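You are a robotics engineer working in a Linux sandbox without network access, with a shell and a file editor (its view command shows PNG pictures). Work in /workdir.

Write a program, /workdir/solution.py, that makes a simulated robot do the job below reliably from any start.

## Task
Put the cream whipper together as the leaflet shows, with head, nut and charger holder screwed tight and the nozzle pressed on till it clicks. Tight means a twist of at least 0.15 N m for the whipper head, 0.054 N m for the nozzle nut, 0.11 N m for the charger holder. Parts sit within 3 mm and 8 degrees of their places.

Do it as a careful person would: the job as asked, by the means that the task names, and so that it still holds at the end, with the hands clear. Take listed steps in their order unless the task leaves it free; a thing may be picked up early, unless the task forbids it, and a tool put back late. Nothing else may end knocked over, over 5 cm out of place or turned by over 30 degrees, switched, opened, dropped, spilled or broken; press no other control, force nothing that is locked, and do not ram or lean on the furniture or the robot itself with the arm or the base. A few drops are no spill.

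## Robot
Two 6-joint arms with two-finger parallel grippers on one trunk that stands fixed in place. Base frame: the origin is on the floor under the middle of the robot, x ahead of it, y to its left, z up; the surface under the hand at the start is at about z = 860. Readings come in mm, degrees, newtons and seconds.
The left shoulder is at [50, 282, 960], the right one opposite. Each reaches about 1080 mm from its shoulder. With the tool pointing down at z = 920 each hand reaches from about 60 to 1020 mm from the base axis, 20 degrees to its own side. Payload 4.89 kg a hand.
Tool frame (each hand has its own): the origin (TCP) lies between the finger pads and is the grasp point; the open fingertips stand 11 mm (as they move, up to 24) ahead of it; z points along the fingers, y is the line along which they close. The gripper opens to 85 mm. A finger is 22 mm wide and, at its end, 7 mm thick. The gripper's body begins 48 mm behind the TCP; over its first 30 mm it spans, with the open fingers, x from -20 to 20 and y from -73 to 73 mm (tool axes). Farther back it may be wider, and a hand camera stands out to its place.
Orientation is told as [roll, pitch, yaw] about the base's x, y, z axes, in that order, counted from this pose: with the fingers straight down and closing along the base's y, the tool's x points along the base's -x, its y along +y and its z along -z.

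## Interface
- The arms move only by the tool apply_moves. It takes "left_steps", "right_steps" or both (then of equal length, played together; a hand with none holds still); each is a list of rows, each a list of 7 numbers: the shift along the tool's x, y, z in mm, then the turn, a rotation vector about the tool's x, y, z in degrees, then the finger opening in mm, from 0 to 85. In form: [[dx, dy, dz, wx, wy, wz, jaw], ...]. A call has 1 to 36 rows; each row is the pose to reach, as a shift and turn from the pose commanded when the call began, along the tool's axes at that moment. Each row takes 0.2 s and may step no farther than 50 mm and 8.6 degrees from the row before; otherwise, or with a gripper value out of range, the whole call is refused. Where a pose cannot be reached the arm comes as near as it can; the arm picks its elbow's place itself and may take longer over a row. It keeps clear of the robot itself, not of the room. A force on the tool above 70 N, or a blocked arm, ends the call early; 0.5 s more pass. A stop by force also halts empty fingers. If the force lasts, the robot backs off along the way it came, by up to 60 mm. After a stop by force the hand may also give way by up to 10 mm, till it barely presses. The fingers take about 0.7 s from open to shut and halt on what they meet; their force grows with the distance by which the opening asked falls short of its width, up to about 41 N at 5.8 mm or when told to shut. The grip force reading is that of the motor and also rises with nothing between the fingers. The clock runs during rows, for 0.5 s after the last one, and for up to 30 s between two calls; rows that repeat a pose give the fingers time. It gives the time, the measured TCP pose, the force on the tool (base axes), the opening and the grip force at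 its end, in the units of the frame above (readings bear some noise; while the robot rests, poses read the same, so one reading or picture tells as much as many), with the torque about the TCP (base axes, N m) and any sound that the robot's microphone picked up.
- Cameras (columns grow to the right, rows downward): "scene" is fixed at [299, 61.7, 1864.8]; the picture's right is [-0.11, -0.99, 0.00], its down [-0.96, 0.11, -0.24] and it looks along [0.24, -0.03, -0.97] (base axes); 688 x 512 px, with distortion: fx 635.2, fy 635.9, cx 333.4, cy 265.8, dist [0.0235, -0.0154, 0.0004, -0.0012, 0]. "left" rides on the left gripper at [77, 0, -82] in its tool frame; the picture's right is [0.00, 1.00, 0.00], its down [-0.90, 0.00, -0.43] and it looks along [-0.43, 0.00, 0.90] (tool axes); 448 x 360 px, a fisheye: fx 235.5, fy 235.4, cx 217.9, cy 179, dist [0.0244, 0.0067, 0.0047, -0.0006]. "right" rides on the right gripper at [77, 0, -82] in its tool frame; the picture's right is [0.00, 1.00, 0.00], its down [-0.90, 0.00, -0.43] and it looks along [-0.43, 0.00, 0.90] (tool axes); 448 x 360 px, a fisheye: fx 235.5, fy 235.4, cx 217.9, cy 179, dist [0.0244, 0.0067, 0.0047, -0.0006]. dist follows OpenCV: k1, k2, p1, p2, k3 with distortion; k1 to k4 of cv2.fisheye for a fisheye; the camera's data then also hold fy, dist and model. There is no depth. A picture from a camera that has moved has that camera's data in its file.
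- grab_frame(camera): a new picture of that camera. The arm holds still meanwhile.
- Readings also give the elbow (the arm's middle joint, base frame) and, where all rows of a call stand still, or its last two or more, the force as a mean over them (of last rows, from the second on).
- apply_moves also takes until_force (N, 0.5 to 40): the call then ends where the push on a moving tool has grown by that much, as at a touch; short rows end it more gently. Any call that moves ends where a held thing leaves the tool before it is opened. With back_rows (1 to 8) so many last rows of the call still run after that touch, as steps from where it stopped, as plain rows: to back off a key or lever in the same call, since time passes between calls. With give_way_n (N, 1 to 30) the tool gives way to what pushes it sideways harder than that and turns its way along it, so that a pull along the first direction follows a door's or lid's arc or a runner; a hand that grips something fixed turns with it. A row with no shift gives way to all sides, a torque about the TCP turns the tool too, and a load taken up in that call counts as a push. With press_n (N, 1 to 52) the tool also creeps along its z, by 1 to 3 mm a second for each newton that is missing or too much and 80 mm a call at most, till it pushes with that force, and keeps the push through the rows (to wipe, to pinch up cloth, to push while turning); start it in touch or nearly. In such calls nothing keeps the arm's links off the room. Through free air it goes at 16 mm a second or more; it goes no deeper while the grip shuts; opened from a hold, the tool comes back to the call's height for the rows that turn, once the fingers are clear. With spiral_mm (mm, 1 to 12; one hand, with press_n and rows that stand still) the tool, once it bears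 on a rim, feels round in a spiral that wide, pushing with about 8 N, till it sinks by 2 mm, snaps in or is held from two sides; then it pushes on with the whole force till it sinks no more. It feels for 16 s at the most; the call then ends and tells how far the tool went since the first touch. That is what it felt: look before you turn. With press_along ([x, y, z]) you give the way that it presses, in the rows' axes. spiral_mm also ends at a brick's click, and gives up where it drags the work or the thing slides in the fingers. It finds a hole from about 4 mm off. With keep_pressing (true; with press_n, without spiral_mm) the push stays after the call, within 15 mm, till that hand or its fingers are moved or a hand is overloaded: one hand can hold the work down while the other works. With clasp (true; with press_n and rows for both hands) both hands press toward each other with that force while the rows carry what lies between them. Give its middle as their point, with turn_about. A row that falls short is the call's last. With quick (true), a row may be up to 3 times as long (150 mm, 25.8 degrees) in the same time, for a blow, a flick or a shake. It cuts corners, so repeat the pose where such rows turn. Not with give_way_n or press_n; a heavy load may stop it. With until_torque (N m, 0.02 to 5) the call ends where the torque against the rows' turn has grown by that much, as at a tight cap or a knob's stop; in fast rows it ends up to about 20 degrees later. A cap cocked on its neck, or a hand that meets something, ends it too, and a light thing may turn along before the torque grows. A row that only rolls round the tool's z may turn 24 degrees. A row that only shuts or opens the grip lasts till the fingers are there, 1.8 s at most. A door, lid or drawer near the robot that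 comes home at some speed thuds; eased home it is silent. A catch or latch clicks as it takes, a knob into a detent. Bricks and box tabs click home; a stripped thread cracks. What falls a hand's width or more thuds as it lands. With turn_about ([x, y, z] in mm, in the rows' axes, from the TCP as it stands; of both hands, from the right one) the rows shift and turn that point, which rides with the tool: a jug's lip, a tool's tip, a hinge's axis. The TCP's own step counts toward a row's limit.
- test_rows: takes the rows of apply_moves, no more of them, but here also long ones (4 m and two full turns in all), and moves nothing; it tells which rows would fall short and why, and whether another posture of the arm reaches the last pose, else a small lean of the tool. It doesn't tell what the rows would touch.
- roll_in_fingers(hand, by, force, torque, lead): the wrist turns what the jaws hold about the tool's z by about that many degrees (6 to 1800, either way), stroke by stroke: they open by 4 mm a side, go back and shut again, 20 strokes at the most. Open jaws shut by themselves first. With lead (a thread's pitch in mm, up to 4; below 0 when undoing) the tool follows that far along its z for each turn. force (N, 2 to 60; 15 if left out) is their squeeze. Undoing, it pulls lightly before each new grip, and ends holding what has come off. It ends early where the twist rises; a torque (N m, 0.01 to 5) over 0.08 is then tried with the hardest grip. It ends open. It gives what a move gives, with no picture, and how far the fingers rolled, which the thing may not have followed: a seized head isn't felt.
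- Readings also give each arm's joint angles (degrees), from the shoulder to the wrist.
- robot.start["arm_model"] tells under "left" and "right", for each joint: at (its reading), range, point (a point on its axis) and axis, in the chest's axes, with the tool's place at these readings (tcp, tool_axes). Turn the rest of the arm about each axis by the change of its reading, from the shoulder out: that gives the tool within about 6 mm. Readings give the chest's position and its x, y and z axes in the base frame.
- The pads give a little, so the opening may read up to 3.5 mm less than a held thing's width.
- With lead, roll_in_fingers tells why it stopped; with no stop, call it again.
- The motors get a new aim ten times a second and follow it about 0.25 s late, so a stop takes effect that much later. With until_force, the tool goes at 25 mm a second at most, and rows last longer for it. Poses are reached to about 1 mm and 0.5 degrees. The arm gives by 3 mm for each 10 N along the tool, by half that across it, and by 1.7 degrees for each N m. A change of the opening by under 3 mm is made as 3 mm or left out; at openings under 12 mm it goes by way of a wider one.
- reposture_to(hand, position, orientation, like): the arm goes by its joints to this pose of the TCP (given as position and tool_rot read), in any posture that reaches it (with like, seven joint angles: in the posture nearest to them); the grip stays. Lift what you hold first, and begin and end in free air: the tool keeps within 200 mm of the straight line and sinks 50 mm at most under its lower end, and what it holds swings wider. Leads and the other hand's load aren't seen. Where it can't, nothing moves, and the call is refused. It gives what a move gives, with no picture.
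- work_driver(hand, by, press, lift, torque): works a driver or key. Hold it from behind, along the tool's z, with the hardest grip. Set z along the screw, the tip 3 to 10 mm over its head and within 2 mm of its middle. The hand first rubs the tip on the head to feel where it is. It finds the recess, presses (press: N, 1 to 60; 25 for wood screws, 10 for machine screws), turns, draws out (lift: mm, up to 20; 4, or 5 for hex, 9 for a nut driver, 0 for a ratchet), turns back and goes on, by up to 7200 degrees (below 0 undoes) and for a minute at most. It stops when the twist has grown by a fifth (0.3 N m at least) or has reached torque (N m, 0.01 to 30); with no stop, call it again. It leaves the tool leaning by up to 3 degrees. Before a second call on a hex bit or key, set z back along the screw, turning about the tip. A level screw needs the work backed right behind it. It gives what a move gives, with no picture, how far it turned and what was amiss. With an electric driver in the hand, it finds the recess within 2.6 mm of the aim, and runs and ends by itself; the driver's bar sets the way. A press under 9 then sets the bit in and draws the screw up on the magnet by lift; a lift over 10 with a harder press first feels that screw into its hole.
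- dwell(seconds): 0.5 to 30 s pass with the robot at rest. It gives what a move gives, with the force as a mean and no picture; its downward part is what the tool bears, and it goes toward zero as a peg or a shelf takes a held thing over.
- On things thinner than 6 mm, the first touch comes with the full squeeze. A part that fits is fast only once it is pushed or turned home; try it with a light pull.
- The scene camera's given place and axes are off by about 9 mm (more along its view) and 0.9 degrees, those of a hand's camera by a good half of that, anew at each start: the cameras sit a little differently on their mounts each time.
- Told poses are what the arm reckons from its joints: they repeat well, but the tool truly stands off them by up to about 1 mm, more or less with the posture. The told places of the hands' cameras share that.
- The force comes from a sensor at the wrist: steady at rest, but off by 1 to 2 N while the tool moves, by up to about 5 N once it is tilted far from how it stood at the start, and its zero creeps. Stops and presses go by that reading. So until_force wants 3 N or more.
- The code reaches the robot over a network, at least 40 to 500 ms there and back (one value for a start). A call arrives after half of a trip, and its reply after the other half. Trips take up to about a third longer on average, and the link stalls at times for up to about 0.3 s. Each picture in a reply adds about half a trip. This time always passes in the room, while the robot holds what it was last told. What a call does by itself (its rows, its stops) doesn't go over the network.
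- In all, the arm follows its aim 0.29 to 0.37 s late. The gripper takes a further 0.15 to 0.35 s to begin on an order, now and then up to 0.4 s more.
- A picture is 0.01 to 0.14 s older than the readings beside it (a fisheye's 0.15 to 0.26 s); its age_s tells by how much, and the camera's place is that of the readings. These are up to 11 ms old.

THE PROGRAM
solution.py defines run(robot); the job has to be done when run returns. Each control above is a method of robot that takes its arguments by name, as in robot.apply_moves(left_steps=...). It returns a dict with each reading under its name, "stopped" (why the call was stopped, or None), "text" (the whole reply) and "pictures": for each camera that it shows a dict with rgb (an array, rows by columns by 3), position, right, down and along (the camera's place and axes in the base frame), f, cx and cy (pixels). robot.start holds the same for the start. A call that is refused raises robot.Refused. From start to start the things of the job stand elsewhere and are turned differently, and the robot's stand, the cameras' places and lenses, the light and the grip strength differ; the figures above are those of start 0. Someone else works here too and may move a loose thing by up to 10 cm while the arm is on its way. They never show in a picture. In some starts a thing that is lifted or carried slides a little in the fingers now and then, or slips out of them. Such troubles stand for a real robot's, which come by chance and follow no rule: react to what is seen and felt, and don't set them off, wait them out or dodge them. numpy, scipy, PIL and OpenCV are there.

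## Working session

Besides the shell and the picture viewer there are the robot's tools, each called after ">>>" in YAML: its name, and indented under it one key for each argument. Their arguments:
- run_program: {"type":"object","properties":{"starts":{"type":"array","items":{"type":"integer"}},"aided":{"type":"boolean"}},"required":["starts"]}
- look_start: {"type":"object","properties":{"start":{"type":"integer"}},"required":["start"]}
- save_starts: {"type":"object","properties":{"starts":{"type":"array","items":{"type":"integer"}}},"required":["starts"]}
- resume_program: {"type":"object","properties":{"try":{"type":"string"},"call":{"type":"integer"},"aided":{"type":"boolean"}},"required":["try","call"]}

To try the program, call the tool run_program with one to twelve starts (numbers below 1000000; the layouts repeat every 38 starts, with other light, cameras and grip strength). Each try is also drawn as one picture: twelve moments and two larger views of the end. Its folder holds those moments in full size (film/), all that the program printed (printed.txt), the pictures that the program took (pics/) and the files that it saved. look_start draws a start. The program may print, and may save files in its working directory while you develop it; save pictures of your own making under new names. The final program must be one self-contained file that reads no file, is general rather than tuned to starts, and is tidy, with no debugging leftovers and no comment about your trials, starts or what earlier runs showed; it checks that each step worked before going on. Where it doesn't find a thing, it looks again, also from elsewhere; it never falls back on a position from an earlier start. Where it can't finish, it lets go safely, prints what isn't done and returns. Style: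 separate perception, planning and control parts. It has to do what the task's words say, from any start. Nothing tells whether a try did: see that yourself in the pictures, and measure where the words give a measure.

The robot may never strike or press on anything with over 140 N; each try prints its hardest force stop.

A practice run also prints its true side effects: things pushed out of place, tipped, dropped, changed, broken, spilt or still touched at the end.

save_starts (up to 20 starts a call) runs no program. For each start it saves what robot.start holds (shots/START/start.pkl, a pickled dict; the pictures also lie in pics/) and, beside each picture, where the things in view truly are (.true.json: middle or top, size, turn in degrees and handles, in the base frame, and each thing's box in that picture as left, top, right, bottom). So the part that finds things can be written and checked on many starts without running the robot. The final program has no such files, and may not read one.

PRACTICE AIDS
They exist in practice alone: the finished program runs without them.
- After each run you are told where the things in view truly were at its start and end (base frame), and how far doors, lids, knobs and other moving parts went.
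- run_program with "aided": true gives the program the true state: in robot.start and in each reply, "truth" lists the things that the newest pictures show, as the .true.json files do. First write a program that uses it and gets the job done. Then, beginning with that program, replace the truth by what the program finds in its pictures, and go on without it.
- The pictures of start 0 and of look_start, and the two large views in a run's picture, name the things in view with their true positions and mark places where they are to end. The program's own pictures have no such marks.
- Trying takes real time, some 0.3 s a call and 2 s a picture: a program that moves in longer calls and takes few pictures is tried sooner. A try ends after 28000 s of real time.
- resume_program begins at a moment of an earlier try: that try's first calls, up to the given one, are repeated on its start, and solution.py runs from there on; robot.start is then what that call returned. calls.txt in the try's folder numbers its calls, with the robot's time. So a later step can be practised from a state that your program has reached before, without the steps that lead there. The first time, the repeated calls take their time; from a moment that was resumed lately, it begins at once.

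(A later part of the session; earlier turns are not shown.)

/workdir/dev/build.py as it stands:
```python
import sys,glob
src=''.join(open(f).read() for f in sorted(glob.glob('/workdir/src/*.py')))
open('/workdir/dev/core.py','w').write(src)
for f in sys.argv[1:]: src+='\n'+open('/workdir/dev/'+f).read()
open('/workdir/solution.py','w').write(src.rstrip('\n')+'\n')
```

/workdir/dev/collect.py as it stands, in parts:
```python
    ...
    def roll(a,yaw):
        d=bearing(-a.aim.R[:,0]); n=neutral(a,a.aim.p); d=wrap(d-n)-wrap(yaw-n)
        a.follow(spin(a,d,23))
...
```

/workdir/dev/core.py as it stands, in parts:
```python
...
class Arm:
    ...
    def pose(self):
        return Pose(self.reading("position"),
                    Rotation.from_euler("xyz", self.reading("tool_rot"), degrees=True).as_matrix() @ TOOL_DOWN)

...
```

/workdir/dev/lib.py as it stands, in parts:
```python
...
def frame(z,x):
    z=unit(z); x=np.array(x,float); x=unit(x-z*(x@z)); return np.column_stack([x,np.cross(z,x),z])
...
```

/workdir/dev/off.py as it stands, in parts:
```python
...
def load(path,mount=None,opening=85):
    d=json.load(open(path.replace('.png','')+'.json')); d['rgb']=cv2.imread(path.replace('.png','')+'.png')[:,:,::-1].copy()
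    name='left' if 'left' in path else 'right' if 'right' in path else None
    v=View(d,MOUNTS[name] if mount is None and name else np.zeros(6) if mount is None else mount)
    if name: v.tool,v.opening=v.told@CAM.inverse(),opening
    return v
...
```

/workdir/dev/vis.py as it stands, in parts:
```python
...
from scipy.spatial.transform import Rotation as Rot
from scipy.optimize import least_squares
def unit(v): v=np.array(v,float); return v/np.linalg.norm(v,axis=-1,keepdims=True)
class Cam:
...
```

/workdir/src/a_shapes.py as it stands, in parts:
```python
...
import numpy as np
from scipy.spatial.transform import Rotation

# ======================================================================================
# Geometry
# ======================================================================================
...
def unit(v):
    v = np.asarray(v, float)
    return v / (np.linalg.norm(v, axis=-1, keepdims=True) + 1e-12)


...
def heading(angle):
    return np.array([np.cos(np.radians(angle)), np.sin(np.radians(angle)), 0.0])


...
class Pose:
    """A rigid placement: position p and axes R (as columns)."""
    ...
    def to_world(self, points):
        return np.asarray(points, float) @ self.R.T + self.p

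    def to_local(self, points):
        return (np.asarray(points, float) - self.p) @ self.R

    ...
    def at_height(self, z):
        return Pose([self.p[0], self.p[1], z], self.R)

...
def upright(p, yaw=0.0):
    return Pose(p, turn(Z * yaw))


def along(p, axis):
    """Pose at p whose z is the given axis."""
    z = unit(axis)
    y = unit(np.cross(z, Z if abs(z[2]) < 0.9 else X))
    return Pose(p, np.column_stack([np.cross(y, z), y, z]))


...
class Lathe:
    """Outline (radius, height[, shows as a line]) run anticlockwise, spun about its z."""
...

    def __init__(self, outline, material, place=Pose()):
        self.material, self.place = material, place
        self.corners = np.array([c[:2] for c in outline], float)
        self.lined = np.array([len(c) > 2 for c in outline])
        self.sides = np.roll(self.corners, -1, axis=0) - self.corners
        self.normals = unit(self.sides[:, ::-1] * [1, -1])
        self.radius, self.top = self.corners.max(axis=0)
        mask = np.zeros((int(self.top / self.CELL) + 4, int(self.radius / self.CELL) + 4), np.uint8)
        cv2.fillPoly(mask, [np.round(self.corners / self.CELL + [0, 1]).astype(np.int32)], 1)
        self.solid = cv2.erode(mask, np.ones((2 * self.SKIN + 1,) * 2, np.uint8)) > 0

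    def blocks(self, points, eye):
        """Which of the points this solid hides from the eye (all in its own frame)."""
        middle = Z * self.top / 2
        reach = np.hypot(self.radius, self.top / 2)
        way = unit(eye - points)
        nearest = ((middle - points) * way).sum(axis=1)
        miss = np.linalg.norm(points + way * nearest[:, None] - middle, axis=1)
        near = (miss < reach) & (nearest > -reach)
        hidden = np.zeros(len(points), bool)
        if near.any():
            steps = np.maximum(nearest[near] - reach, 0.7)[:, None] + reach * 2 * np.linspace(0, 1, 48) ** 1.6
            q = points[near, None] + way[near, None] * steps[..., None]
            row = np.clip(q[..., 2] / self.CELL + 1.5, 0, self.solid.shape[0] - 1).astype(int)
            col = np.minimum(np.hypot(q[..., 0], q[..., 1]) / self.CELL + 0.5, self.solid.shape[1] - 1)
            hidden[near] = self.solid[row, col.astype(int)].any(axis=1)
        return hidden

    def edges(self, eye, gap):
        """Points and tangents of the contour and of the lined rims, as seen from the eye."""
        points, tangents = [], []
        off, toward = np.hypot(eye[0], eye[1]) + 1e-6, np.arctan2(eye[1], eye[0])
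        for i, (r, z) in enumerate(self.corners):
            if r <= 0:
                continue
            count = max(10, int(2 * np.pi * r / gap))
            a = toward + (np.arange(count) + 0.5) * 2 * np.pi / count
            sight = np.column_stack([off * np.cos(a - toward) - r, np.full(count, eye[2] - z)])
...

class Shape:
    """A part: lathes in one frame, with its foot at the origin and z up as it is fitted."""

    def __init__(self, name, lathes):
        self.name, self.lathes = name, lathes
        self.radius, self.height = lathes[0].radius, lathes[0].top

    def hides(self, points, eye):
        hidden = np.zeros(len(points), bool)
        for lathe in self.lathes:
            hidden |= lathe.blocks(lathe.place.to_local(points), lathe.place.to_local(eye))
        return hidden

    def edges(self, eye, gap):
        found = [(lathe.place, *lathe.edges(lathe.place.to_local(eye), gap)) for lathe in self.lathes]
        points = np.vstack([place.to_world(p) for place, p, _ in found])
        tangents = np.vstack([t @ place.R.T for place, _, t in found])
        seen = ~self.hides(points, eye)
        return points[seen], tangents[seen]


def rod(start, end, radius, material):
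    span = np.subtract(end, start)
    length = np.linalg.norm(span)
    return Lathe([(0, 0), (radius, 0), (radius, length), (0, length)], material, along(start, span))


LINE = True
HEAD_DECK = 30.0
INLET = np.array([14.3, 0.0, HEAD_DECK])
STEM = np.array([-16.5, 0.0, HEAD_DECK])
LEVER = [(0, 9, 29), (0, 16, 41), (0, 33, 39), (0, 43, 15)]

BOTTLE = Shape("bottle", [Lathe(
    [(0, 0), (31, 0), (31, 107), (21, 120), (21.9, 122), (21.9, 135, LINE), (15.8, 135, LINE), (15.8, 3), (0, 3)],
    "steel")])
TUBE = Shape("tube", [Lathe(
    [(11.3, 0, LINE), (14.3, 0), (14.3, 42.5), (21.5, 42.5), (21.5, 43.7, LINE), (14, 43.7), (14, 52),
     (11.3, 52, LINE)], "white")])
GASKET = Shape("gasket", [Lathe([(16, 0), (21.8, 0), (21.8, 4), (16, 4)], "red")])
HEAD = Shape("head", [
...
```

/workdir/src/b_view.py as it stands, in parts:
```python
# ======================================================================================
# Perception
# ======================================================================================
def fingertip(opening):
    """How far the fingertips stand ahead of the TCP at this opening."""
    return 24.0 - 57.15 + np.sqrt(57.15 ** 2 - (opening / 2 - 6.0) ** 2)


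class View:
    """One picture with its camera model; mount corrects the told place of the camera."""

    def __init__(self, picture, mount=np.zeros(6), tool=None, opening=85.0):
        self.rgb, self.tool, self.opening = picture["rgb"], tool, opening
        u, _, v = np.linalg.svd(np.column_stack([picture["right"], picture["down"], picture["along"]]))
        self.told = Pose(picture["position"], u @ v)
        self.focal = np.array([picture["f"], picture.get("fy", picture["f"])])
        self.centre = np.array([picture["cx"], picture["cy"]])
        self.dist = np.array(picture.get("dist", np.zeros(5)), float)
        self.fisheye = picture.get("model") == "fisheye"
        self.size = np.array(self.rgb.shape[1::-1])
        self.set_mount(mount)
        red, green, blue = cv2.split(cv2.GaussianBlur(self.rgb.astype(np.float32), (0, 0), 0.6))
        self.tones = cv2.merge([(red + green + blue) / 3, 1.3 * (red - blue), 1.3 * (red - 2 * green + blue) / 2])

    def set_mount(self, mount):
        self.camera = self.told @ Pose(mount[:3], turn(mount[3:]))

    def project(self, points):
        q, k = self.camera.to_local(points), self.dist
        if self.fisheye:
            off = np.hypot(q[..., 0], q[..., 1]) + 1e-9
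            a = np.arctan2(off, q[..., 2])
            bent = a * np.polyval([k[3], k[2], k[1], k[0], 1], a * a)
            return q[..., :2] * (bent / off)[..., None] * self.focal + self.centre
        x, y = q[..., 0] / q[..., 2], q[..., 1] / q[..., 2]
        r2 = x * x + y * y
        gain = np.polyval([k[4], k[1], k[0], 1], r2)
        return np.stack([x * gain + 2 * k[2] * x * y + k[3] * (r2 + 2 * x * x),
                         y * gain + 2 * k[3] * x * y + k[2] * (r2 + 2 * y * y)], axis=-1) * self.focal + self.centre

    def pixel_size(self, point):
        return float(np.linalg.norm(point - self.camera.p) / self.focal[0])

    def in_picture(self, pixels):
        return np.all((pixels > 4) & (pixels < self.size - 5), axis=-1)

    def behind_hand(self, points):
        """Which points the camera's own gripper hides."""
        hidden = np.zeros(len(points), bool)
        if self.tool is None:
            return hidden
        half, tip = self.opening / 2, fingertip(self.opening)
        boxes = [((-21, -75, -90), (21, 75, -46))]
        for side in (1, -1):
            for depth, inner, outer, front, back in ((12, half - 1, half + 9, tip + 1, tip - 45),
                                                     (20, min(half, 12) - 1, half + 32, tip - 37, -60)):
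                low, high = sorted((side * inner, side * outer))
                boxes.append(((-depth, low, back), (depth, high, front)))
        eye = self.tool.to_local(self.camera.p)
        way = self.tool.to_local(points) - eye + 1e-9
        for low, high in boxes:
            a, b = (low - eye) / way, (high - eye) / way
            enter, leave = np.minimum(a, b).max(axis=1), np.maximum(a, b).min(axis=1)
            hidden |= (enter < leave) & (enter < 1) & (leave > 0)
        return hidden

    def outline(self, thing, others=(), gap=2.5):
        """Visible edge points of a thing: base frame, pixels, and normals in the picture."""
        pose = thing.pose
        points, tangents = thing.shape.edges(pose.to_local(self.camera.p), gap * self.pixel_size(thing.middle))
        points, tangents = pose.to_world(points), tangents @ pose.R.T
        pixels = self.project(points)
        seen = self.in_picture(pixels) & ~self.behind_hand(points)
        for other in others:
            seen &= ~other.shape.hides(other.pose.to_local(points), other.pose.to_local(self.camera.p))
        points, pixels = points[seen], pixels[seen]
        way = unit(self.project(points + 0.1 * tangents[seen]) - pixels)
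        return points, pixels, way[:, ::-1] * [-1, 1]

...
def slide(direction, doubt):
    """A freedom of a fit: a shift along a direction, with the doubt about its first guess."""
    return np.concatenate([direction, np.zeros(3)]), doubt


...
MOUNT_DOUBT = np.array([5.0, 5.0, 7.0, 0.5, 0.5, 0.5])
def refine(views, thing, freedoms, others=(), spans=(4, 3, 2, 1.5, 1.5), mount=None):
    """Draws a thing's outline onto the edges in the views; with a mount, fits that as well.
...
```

View /workdir/dev/a.jpg

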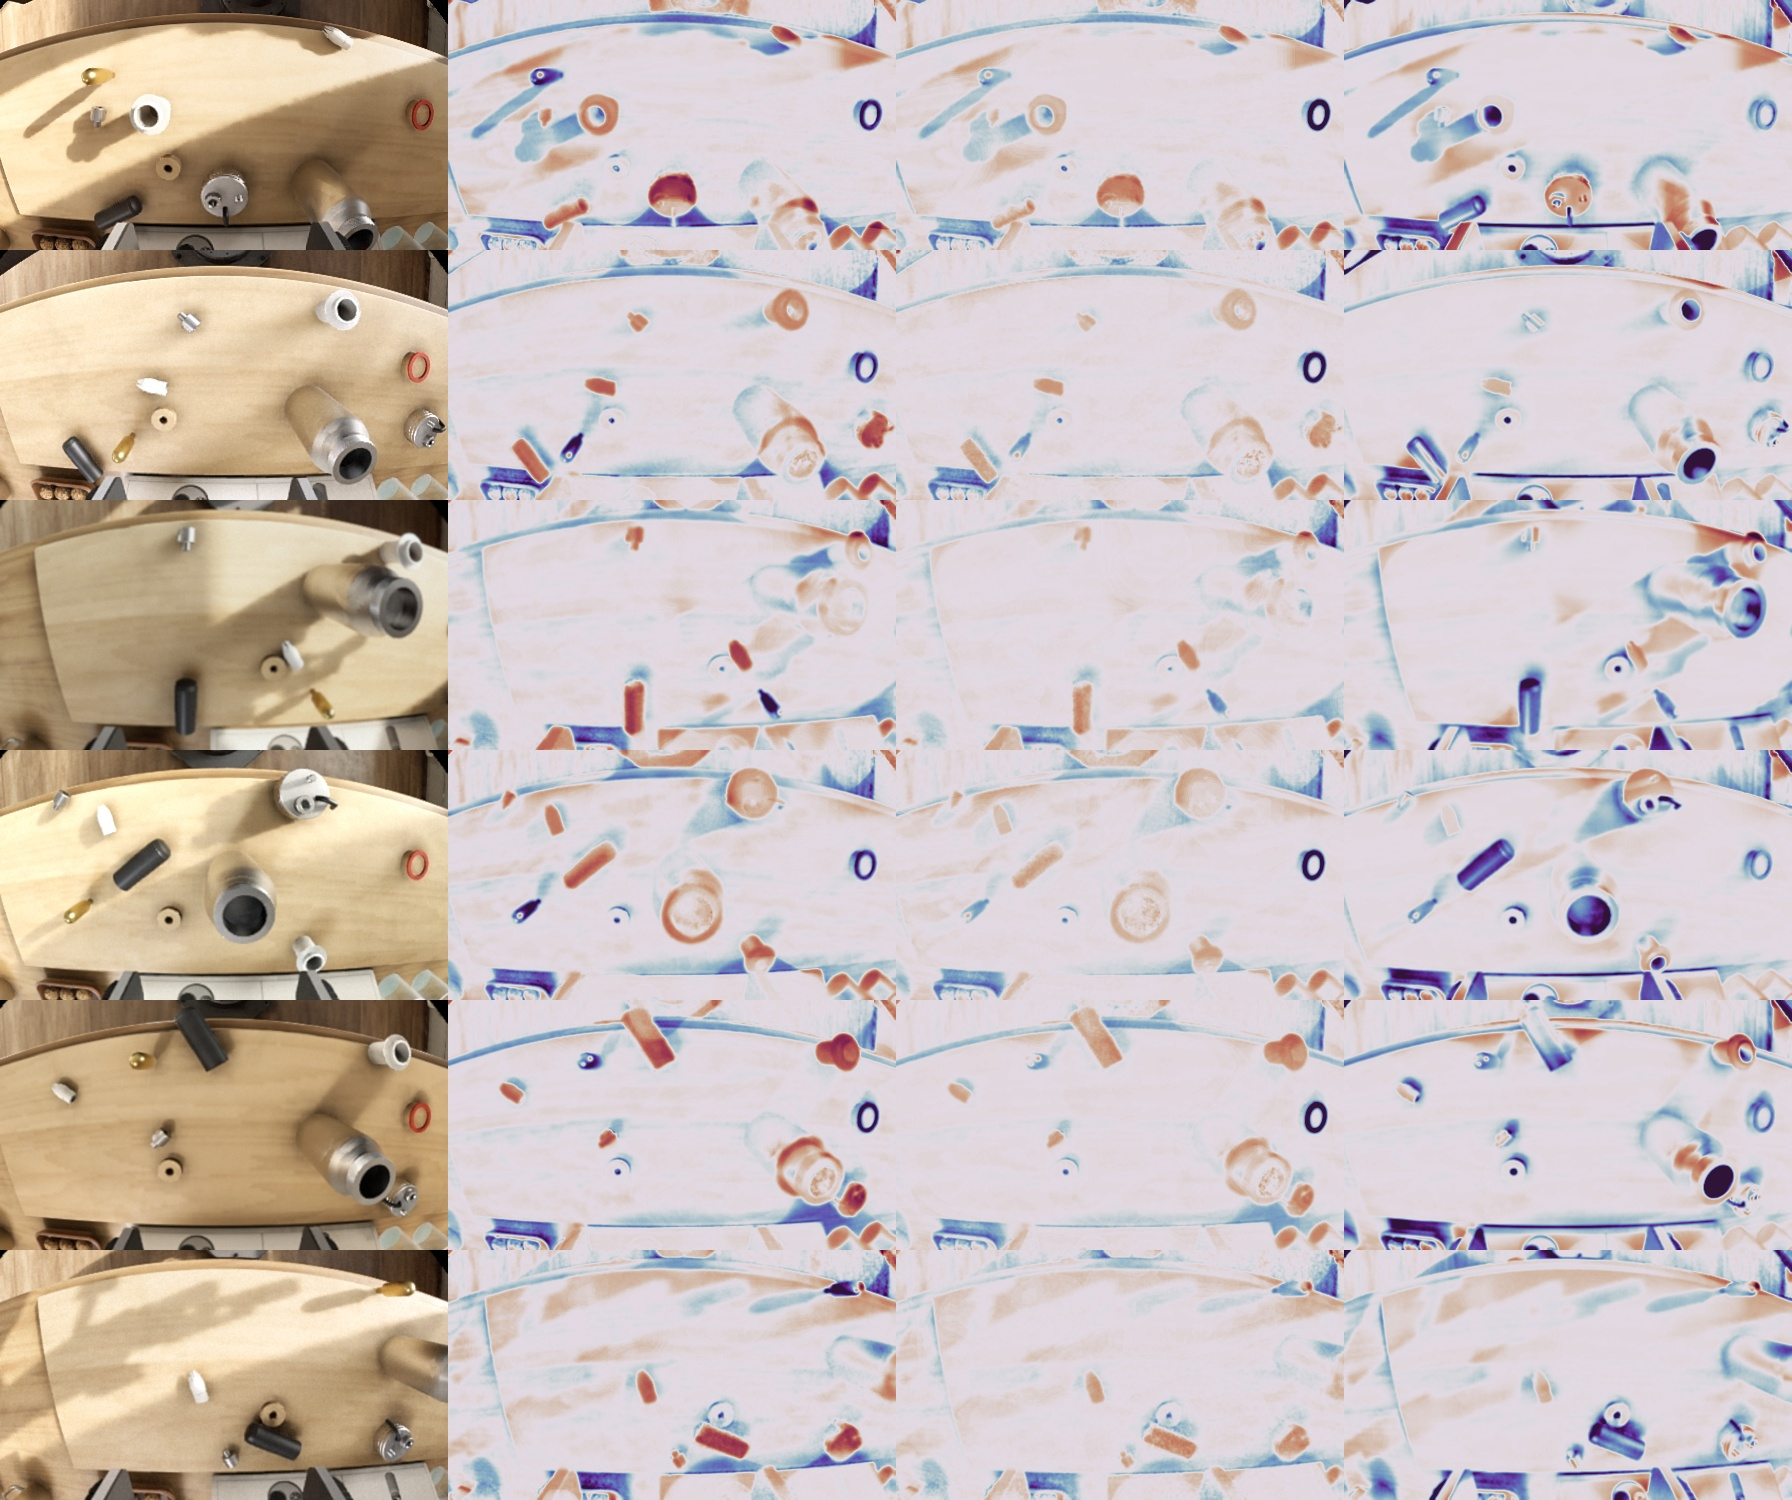

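```bash
cd /workdir && python3 - <<'E'
p='src/a_shapes.py'; s=open(p).read()
i=s.index('class Shape:'); j=s.index('# ======================================================================================\n# Perception') if '# Perception' in s else len(s)
new='''class Shape:
    """A part: lathes in one frame, with its foot at the origin and z up as it is fitted.

    Its face (colour, inner and outer radius, lowest and highest z) is where its colour shows.
    """

    def __init__(self, name, face, lathes, lines=()):
        self.name, self.lathes, self.lines = name, lathes, lines
        self.radius, self.height = lathes[0].radius, lathes[0].top
        self.colour, inner, outer, low, high = face
        k = np.arange(40) + 0.5
        r = np.sqrt(inner ** 2 + (outer ** 2 - inner ** 2) * k / 40)
        self.face = np.column_stack([r * np.cos(2.4 * k), r * np.sin(2.4 * k), low + (high - low) * (0.755 * k % 1)])

    def hides(self, points, eye):
        hidden = np.zeros(len(points), bool)
        for lathe in self.lathes:
            hidden |= lathe.blocks(lathe.place.to_local(points), lathe.place.to_local(eye))
        return hidden

    def edges(self, eye, gap):
        found = [(lathe.place, *lathe.edges(lathe.place.to_local(eye), gap)) for lathe in self.lathes]
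        for start, end in self.lines:
            steps = np.arange(2 * gap, np.linalg.norm(end - start), 4 * gap)
            found.append((along(start, end - start), np.outer(steps, Z), np.tile(Z, (len(steps), 1))))
        points = np.vstack([place.to_world(p) for place, p, _ in found])
        tangents = np.vstack([t @ place.R.T for place, _, t in found])
        seen = ~self.hides(points, eye)
        return points[seen], tangents[seen]


def rod(start, end, radius):
    span = np.subtract(end, start)
    length = np.linalg.norm(span)
    return Lathe([(0, 0), (radius, 0), (radius, length), (0, length)], along(start, span))


LINE = True
HEAD_DECK = 30.0
INLET = np.array([14.3, 0.0, HEAD_DECK])
STEM = np.array([-16.5, 0.0, HEAD_DECK])
LEVER = [(0, 14, 29), (0, 17, 41), (0, 33, 39), (0, 43, 15)]

BOTTLE = Shape("bottle", ("black", 0, 14, 135, 135), [Lathe(
    [(0, 0), (31, 0), (31, 107), (21, 120), (21.9, 122), (21.9, 135, LINE), (15.8, 135, LINE), (15.8, 3), (0, 3)])])
TUBE = Shape("tube", ("white", 14, 20, 44, 44), [Lathe(
    [(11.3, 0, LINE), (14.3, 0), (14.3, 42.5), (21.5, 42.5), (21.5, 43.7, LINE), (14, 43.7), (14, 52),
     (11.3, 52, LINE)])])
GASKET = Shape("gasket", ("red", 17.5, 20.5, 3, 3), [Lathe([(16, 0), (21.8, 0), (21.8, 4), (16, 4)])])
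HEAD = Shape("head", ("steel", 0, 26, HEAD_DECK, HEAD_DECK), [
    Lathe([(24, 0), (28.7, 0), (28.7, 22), (28, 23), (28, HEAD_DECK, LINE), (0, HEAD_DECK), (0, 22), (24, 22)]),
    Lathe([(5.2, 0), (10, 0), (10, 10.8, LINE), (5.2, 10.8, LINE)], Pose(INLET)),
    Lathe([(0, 0), (3.1, 0), (3.1, 11.5), (0, 11.5)], Pose(STEM)),
    *[rod(a, b, 2.9) for a, b in zip(LEVER, LEVER[1:])]])
NUT = Shape("nut", ("steel", 0, 6, 2, 15), [Lathe(
    [(3.6, 0, LINE), (9.2, 0, LINE), (9.2, 15, LINE), (4, 15), (4, 25), (0, 25), (0, 13), (3.6, 13)])])
NOZZLE = Shape("nozzle", ("white", 0, 6, 2, 29), [Lathe(
    [(4.2, 0, LINE), (7.6, 0), (7.6, 11), (8.3, 14), (8.3, 23.5), (3.6, 38), (0, 38), (0, 12), (4.2, 12)])])
CHARGER = Shape("charger", ("gold", 0, 7, 20, 58), [Lathe(
    [(0, 0), (3.9, 0), (3.9, 10.5), (8.7, 19.5), (8.7, 56.3), (7.5, 60.7), (4.4, 63.8), (0, 65)])])
HOLDER = Shape("holder", ("black", 0, 12, 3, 71), [Lathe(
    [(11, 0, LINE), (14, 0), (14.3, 70), (10, 75), (0, 75), (0, 71), (11, 71)])])

TABLE_TOP, BOARD_TOP = 860.0, 872.0
BOARD_HALF = np.array([135.0, 440.0])
BOARD_CORNERS = np.array([[1, 1, 0], [-1, 1, 0], [-1, -1, 0], [1, -1, 0]]) * [*BOARD_HALF, 0]
POST_AT, RING_AT = np.array([-50.0, 220.0, 0.0]), np.array([38.0, -130.0, 0.0])
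POST = Shape("post", ("wood", 0, 18, 18, 18), [Lathe([(0, 0), (19, 0), (19, 18), (0, 18)])])
RING = Shape("ring", ("wood", 5, 12, 12, 12), [Lathe([(4.5, 0), (13, 0), (13, 12, LINE), (4.5, 12, LINE)])])
BOARD = Shape("board", ("wood", 0, 100, 0, 0), [Lathe(RING.lathes[0].outline, Pose(RING_AT))],
              list(zip(BOARD_CORNERS, np.roll(BOARD_CORNERS, 1, axis=0))))


class Thing:
    """A part and where it is."""

    def __init__(self, shape, pose):
        self.shape, self.pose = shape, pose

    @property
    def middle(self):
        return self.pose.p + self.pose.axis * self.shape.height / 2

    @property
    def standing(self):
        return self.pose.axis[2] > 0.9

    def hides(self, points, eye):
        return self.shape.hides(self.pose.to_local(points), self.pose.to_local(eye))

    def shifted(self, step):
        return Thing(self.shape, self.pose.shifted(step))

'''
s=s[:i]+new+s[j:]
s=s.replace('''    def __init__(self, outline, material, place=Pose()):
        self.material, self.place = material, place''','''    def __init__(self, outline, place=Pose()):
        self.outline, self.place = outline, place''')
open(p,'w').write(s)
p='src/b_view.py'; s=open(p).read()
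s=s.replace("seen &= ~other.shape.hides(other.pose.to_local(points), other.pose.to_local(self.camera.p))","seen &= ~other.hides(points, self.camera.p)")
open(p,'w').write(s)
E
cat > src/c_find.py <<'E'


def ramp(values, low, high):
    return np.clip((values - low) / (high - low), 0, 1)


def colour_map(rgb, colour):
    """How much each pixel looks like that colour and unlike wood, from 0 to 1."""
    smooth = cv2.GaussianBlur(rgb.astype(np.float32), (0, 0), 0.8)
    red, green, blue = cv2.split(np.log(smooth + 12))
    pale, light = ramp(blue - red, -0.6, 0.0), smooth.max(axis=2)
    if colour == "red":
        return ramp(red - 2 * green + blue, 0.05, 0.5)
    if colour == "gold":
        return ramp(2.5 * green - 1.5 * red - blue, 0.1, 0.45)
    if colour == "black":
        return ramp(pale, 0.2, 0.7) * ramp(light, 160, 80)
    if colour == "white":
        return pale * ramp(light, 60, 190)
    return pale * ramp(light, 30, 80)


def edge_field(tones):
    """Each pixel's edge direction as a doubled angle, about 1 long where the edge is clear."""
    dx, dy = (cv2.Sobel(tones, cv2.CV_32F, *order, scale=1 / 8) for order in ((1, 0), (0, 1)))
    xx, yy, xy = (dx * dx).sum(axis=2), (dy * dy).sum(axis=2), (dx * dy).sum(axis=2)
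    return cv2.merge([xx - yy, 2 * xy]) / (xx + yy + 36)[..., None]


def sample(image, pixels):
    return cv2.remap(image, pixels.astype(np.float32), None, cv2.INTER_LINEAR, borderMode=cv2.BORDER_REPLICATE)


def halo(pixels, width=3.0, count=32):
    """Pixels round the hull of the given ones, and for each the nearest given one."""
    hull = cv2.convexHull(pixels.astype(np.float32))[:, 0]
    hull = np.vstack([hull, hull[:1]])
    run = np.concatenate([[0], np.cumsum(np.linalg.norm(np.diff(hull, axis=0), axis=1))])
    ring = np.column_stack([np.interp(np.linspace(0, run[-1], count, endpoint=False), run, c) for c in hull.T])
    out = unit(np.roll(ring, -1, axis=0) - np.roll(ring, 1, axis=0))[:, ::-1] * [1, -1]
    return ring + width * out, np.linalg.norm(ring[:, None] - pixels, axis=2).argmin(axis=1)


def evidence(view, thing, shifts, others):
    """How well the thing, moved by each shift, agrees with the view, and how much the view counts."""
    points, pixels, normals = view.outline(thing, others)
    face = thing.pose.to_world(thing.shape.face)
    face = face[view.sees(face, others)]
    if len(points) < 10 or len(face) < 12:
        return 0.0, 0.0

    def moved(points, pixels):
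        rates = np.stack([view.project(points + axis) - view.project(points) for axis in (X, Y)])
        return pixels + np.tensordot(shifts[:, :2], rates, 1)

    doubled = np.column_stack([normals[:, 0] ** 2 - normals[:, 1] ** 2, 2 * normals[:, 0] * normals[:, 1]])
    lines = (sample(view.edge_field, moved(points, pixels)) * doubled).sum(axis=2).mean(axis=1)
    weight = (len(face) / len(thing.shape.face)) ** 2 / view.pixel_size(thing.middle) ** 2
    if thing.shape.colour == "wood":
        return lines, weight
    colour, (around, nearest) = view.colour(thing.shape.colour), halo(pixels)
    inside = sample(colour, moved(face, view.project(face))).mean(axis=1)
    outside = sample(colour, moved(points[nearest], around)).mean(axis=1)
    return 0.65 * lines + 0.35 * (inside - outside) / (1.2 - outside), weight


def match(views, things, reach, others=()):
    """Slides each guess over the table; returns (score, thing) for each, the best first."""
    step = max(0.8, 1.4 * min(view.pixel_size(things[0].middle) for view in views))
    ticks = step * np.arange(-np.ceil(reach / step), np.ceil(reach / step) + 1)
    shifts = np.stack(np.meshgrid(ticks, ticks, [0.0]), axis=-1).reshape(-1, 3)
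    results = []
    for thing in things:
        found = [evidence(view, thing, shifts, others) for view in views]
        scores = sum(score * weight for score, weight in found) / (sum(weight for _, weight in found) + 0.05)
        results.append((float(np.max(scores)), thing.shifted(shifts[np.argmax(scores)])))
    return sorted(results, key=lambda result: -result[0])


def spots(views, thing, grid, others, count):
    """The places on a level grid where the thing's face shows best."""
    face = thing.pose.to_world(thing.shape.face)
    size = np.sqrt(face[:, :2].var(axis=0).sum()) / np.linalg.norm(grid[0, 1] - grid[0, 0])
    points = np.concatenate([grid[..., :2], np.full(grid.shape[:2] + (1,), face[:, 2].mean())], axis=2)
    total, weights = 0.0, 0.05
    for view in views:
        pixels = view.project(points)
        free = sample(view.free_pixels(others), pixels) * view.in_picture(pixels)
        colour = sample(view.colour(thing.shape.colour), pixels) * free
        near, far = (cv2.GaussianBlur(colour, (0, 0), s) / (cv2.GaussianBlur(free, (0, 0), s) + 0.01)
                     for s in (0.7 * size, 1.5 * size + 2))
        weight = free * (view.focal[0] / np.linalg.norm(points - view.camera.p, axis=2)) ** 2
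        total, weights = total + weight * (near - far) / (1.2 - far), weights + weight
    score = (total / weights).astype(np.float32)
    peaks = (score == cv2.dilate(score, np.ones((int(2 * size) + 3,) * 2, np.uint8))) & (score > 0.01)
    return points[peaks][np.argsort(-score[peaks])[:count]]


def level_grid(frame, half, step=3.0):
    a, b = (np.arange(-h, h + 1, step) for h in half)
    return frame.to_world(np.stack(np.meshgrid(a, b, [0.0]), axis=-1)[:, :, 0])


def standing(shape, p, z, yaw=0.0):
    return Thing(shape, upright([p[0], p[1], z], yaw))


def lying(shape, p, z, azimuth):
    axis = heading(azimuth)
    return Thing(shape, along(np.array([p[0], p[1], z + shape.radius]) - axis * shape.height / 2, axis))


def find_board(views, grid):
    """The board's pose, told by the gasket on its post and by the board's edges."""
    results = []
    for spot in spots(views, standing(GASKET, grid[0, 0], BOARD_TOP + POST.height), grid, (), 4):
        score, gasket = match(views, [standing(GASKET, spot, BOARD_TOP + POST.height)], 8)[0]
        boards = [Thing(BOARD, upright(gasket.pose.at_height(BOARD_TOP).p, yaw) @ Pose(-POST_AT))
                  for yaw in np.arange(-30, 30.1, 0.75)] if score > 0.3 else []
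        results += [(score + 2 * lines, board) for lines, board in match(views, boards, 8)[:1]] if boards else []
    return max(results, key=lambda result: result[0]) if results else (0.0, None)


def calibrate(views, bottle):
    """Finds how a hand's camera truly sits from its views of the bottle; returns that and the bottle."""
    mouth = bottle.pose.p + Z * BOTTLE.height
    views = [view for view in views if view.sees(bottle.pose.to_world(BOTTLE.face)).all()]
    seen = [view.project(match([view], [bottle], 22)[0][1].pose.p + Z * BOTTLE.height) for view in views]

    def misses(values):
        for view in views:
            view.set_mount(values[:6])
        return np.concatenate([view.project(mouth + [*values[6:], 0]) - pixel for view, pixel in zip(views, seen)]
                              + [values[:6] / MOUNT_DOUBT])

    values = least_squares(misses, np.zeros(8), loss="soft_l1", diff_step=None).x
    bottle, shares, mount = refine(views, bottle.shifted([*values[6:], 0]), [slide(X, 5), slide(Y, 5)],
                                   spans=(3, 2, 2, 1.5, 1.5), mount=values[:6])
    return mount, bottle, shares
E
python3 - <<'E'
p='/workdir/src/a_shapes.py'; s=open(p).read()
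s=s.replace("from scipy.spatial","from scipy.optimize import least_squares\nfrom scipy.spatial"); open(p,'w').write(s)
p='/workdir/src/b_view.py'; s=open(p).read()
s=s.replace('''1.3 * (red - 2 * green + blue) / 2])
''','''1.3 * (red - 2 * green + blue) / 2])
        self.edge_field, self.colours = edge_field(self.tones), {}

    def colour(self, name):
        if name not in self.colours:
            self.colours[name] = colour_map(self.rgb, name)
        return self.colours[name]
''')
s=s.replace('''        hidden = np.zeros(len(points), bool)
        if self.tool is None:
            return hidden
        half, tip = self.opening / 2, fingertip(self.opening)
        boxes = [((-21, -75, -90), (21, 75, -46))]
        for side in (1, -1):
            for depth, inner, outer, front, back in ((12, half - 1, half + 9, tip + 1, tip - 45),
                                                     (20, min(half, 12) - 1, half + 32, tip - 37, -60)):
                low, high = sorted((side * inner, side * outer))
                boxes.append(((-depth, low, back), (depth, high, front)))
        eye = self.tool.to_local(self.camera.p)
        way = self.tool.to_local(points) - eye + 1e-9
        for low, high in boxes:
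            a, b = (low - eye) / way, (high - eye) / way
            enter, leave = np.minimum(a, b).max(axis=1), np.maximum(a, b).min(axis=1)
            hidden |= (enter < leave) & (enter < 1) & (leave > 0)
        return hidden
''','''        eye = self.tool.to_local(self.camera.p)
        way = self.tool.to_local(points) - eye + 1e-9
        ends = (self.fingers - eye)[:, :, None] / way
        enter, leave = ends.min(axis=1).max(axis=2), ends.max(axis=1).min(axis=2)
        return ((enter < leave) & (enter < 1) & (leave > 0)).any(axis=0)

    def sees(self, points, others=()):
        seen = self.in_picture(self.project(points)) & ~self.behind_hand(points)
        for other in others:
            seen &= ~other.hides(points, self.camera.p)
        return seen

    def free_pixels(self, others):
        """1 where neither the gripper nor one of the other things covers the picture."""
        free = np.ones(self.rgb.shape[:2], np.float32)
        corners = [self.tool.to_world(np.stack(np.meshgrid(*box.T), axis=-1).reshape(-1, 3)) for box in self.fingers]
        for points in corners + [other.pose.to_world(other.shape.skin) for other in others]:
            cv2.fillConvexPoly(free, cv2.convexHull(np.round(self.project(points)).astype(np.int32)), 0)
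        return cv2.erode(free, np.ones((5, 5), np.uint8))
''')
s=s.replace('''        pixels = self.project(points)
        seen = self.in_picture(pixels) & ~self.behind_hand(points)
        for other in others:
            seen &= ~other.hides(points, self.camera.p)
        points, pixels = points[seen], pixels[seen]
''','''        seen = self.sees(points, others)
        points, pixels = points[seen], self.project(points[seen])
''')
s=s.replace("self.rgb, self.tool, self.opening = picture[\"rgb\"], tool, opening","self.rgb, self.tool, self.fingers = picture[\"rgb\"], tool, finger_boxes(opening)")
s=s.replace('''class View:''','''def finger_boxes(opening):
    """Lowest and highest corners, in the tool's frame, of boxes round the pads and their links."""
    half, tip = opening / 2, fingertip(opening)
    pad = [(-11.5, half - 0.5, tip - 42), (11.5, half + 8, tip + 0.5)]
    link = [(-20, min(half, 12), -60), (20, half + 30, tip - 37)]
    return np.sort(np.array([pad, link, np.multiply(pad, [1, -1, 1]), np.multiply(link, [1, -1, 1])]), axis=1)


class View:''')
s=s.replace("def __init__(self, picture, mount=np.zeros(6), tool=None, opening=85.0):","def __init__(self, picture, mount, tool, opening):")
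i=s.index('        if self.fisheye:'); j=s.index('    def pixel_size')
s=s[:i]+'''        off = np.hypot(q[..., 0], q[..., 1]) + 1e-9
        angle = np.arctan2(off, q[..., 2])
        bent = angle * np.polyval([k[3], k[2], k[1], k[0], 1], np.minimum(angle, 1.4) ** 2)
        return q[..., :2] * (bent / off)[..., None] * self.focal + self.centre

'''+s[j:]
s=s.replace('''        self.focal = np.array([picture["f"], picture.get("fy", picture["f"])])''','''        self.focal = np.array([picture["f"], picture["fy"]])''')
s=s.replace('''        self.dist = np.array(picture.get("dist", np.zeros(5)), float)
        self.fisheye = picture.get("model") == "fisheye"
''','''        self.dist = np.array(picture["dist"], float)
''')
open(p,'w').write(s)
p='/workdir/src/a_shapes.py'; s=open(p).read()
s=s.replace('''    def blocks(self, points, eye):''','''    def skin(self, gap=4.0):
        """Points spread over the surface."""
        rings = [corner + side * share for corner, side in zip(self.corners, self.sides)
                 for share in np.arange(0, 1, gap / (np.linalg.norm(side) + 1e-6))]
        return self.place.to_world([r * heading(angle) + Z * z for r, z in rings
                                    for angle in np.linspace(0, 360, int(2 * np.pi * r / gap) + 2)[1:]])

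    def blocks(self, points, eye):''')
s=s.replace('''        self.colour, inner, outer, low, high = face
''','''        self.skin = np.vstack([lathe.skin() for lathe in lathes])
        self.colour, inner, outer, low, high = face
''')
open(p,'w').write(s)
E
python3 -c "
import pickle
for k in range(20):
    s=pickle.load(open(f'/workdir/shots/{k}/start.pkl','rb')); p=s['pictures']['left']; print(k,p['model'],p['f'],p['rgb'].shape,s['left_position'],s['right_position'],s['left_tool_rot'],s['right_tool_rot'])
"; python3 dev/build.py
```

```text
0 fisheye 235.5 (360, 448, 3) [499.9, 253.9, 1241.3] [508.5, -235.6, 1222.2] [0.0, 0.0, 0.0] [0.0, 0.0, 0.0]
1 fisheye 235.5 (360, 448, 3) [520.8, 207.0, 1200.0] [436.4, -186.6, 1265.9] [0.0, 0.1, 0.0] [0.0, 0.0, 0.0]
2 fisheye 235.5 (360, 448, 3) [600.4, 395.9, 1179.9] [387.3, -21.7, 1264.3] [0.0, 0.0, -0.1] [0.0, 0.0, 0.0]
3 fisheye 235.5 (360, 448, 3) [484.0, 282.4, 1209.7] [526.5, -191.8, 1200.9] [0.0, 0.0, 0.0] [0.0, 0.0, 0.0]
4 fisheye 235.5 (360, 448, 3) [396.1, 461.0, 1271.2] [472.8, 35.2, 1181.1] [0.0, -0.1, 0.1] [0.0, 0.0, 0.0]
5 fisheye 235.5 (360, 448, 3) [528.4, 187.3, 1177.0] [461.6, -318.0, 1213.6] [0.0, 0.0, 0.0] [0.0, 0.0, 0.0]
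6 fisheye 235.5 (360, 448, 3) [533.6, 347.8, 1201.5] [380.1, -77.7, 1228.4] [0.0, 0.0, 0.0] [0.1, 0.0, 0.0]
7 fisheye 235.5 (360, 448, 3) [537.7, 407.4, 1188.0] [460.8, -112.6, 1172.1] [0.0, 0.0, 0.0] [0.0, 0.0, 0.0]
8 fisheye 235.5 (360, 448, 3) [473.6, 301.3, 1235.8] [467.6, -76.1, 1193.8] [-0.1, 0.0, 0.2] [0.0, 0.0, 0.1]
9 fisheye 235.5 (360, 448, 3) [483.2, 284.0, 1199.7] [382.9, -63.6, 1255.9] [0.0, 0.0, 0.0] [0.1, 0.0, -0.1]
10 fisheye 235.5 (360, 448, 3) [495.9, 261.1, 1194.0] [417.7, -224.1, 1272.5] [0.0, 0.0, 0.0] [0.1, 0.0, 0.0]
11 fisheye 235.5 (360, 448, 3) [460.2, 319.9, 1269.0] [462.9, -103.0, 1206.9] [0.0, 0.0, 0.0] [0.0, 0.0, 0.0]
12 fisheye 235.5 (360, 448, 3) [509.8, 232.7, 1190.3] [359.1, -146.9, 1278.4] [-0.1, 0.0, 0.0] [0.0, 0.0, 0.1]
13 fisheye 235.5 (360, 448, 3) [413.9, 230.8, 1273.1] [380.6, -72.4, 1244.0] [0.0, 0.0, 0.0] [0.1, 0.1, 0.1]
14 fisheye 235.5 (360, 448, 3) [503.8, 245.2, 1215.2] [426.0, -207.8, 1259.3] [-0.1, -0.1, 0.0] [0.2, 0.0, 0.0]
15 fisheye 235.5 (360, 448, 3) [368.4, 123.5, 1265.6] [459.4, -320.9, 1272.9] [0.0, -0.1, 0.0] [0.0, 0.0, 0.0]
16 fisheye 235.5 (360, 448, 3) [537.3, 159.2, 1174.5] [505.3, -242.9, 1222.6] [0.0, 0.0, 0.0] [0.1, -0.1, 0.2]
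17 fisheye 235.5 (360, 448, 3) [377.6, 414.3, 1259.1] [387.2, 19.5, 1269.3] [0.0, 0.0, 0.0] [0.0, -0.1, 0.1]
18 fisheye 235.5 (360, 448, 3) [461.5, 318.2, 1215.7] [371.8, -110.6, 1253.4] [0.0, 0.0, 0.0] [0.0, 0.0, 0.0]
19 fisheye 235.5 (360, 448, 3) [480.6, 288.8, 1252.5] [385.1, -51.1, 1234.2] [0.0, 0.0, 0.0] [0.0, 0.0, 0.0]
```

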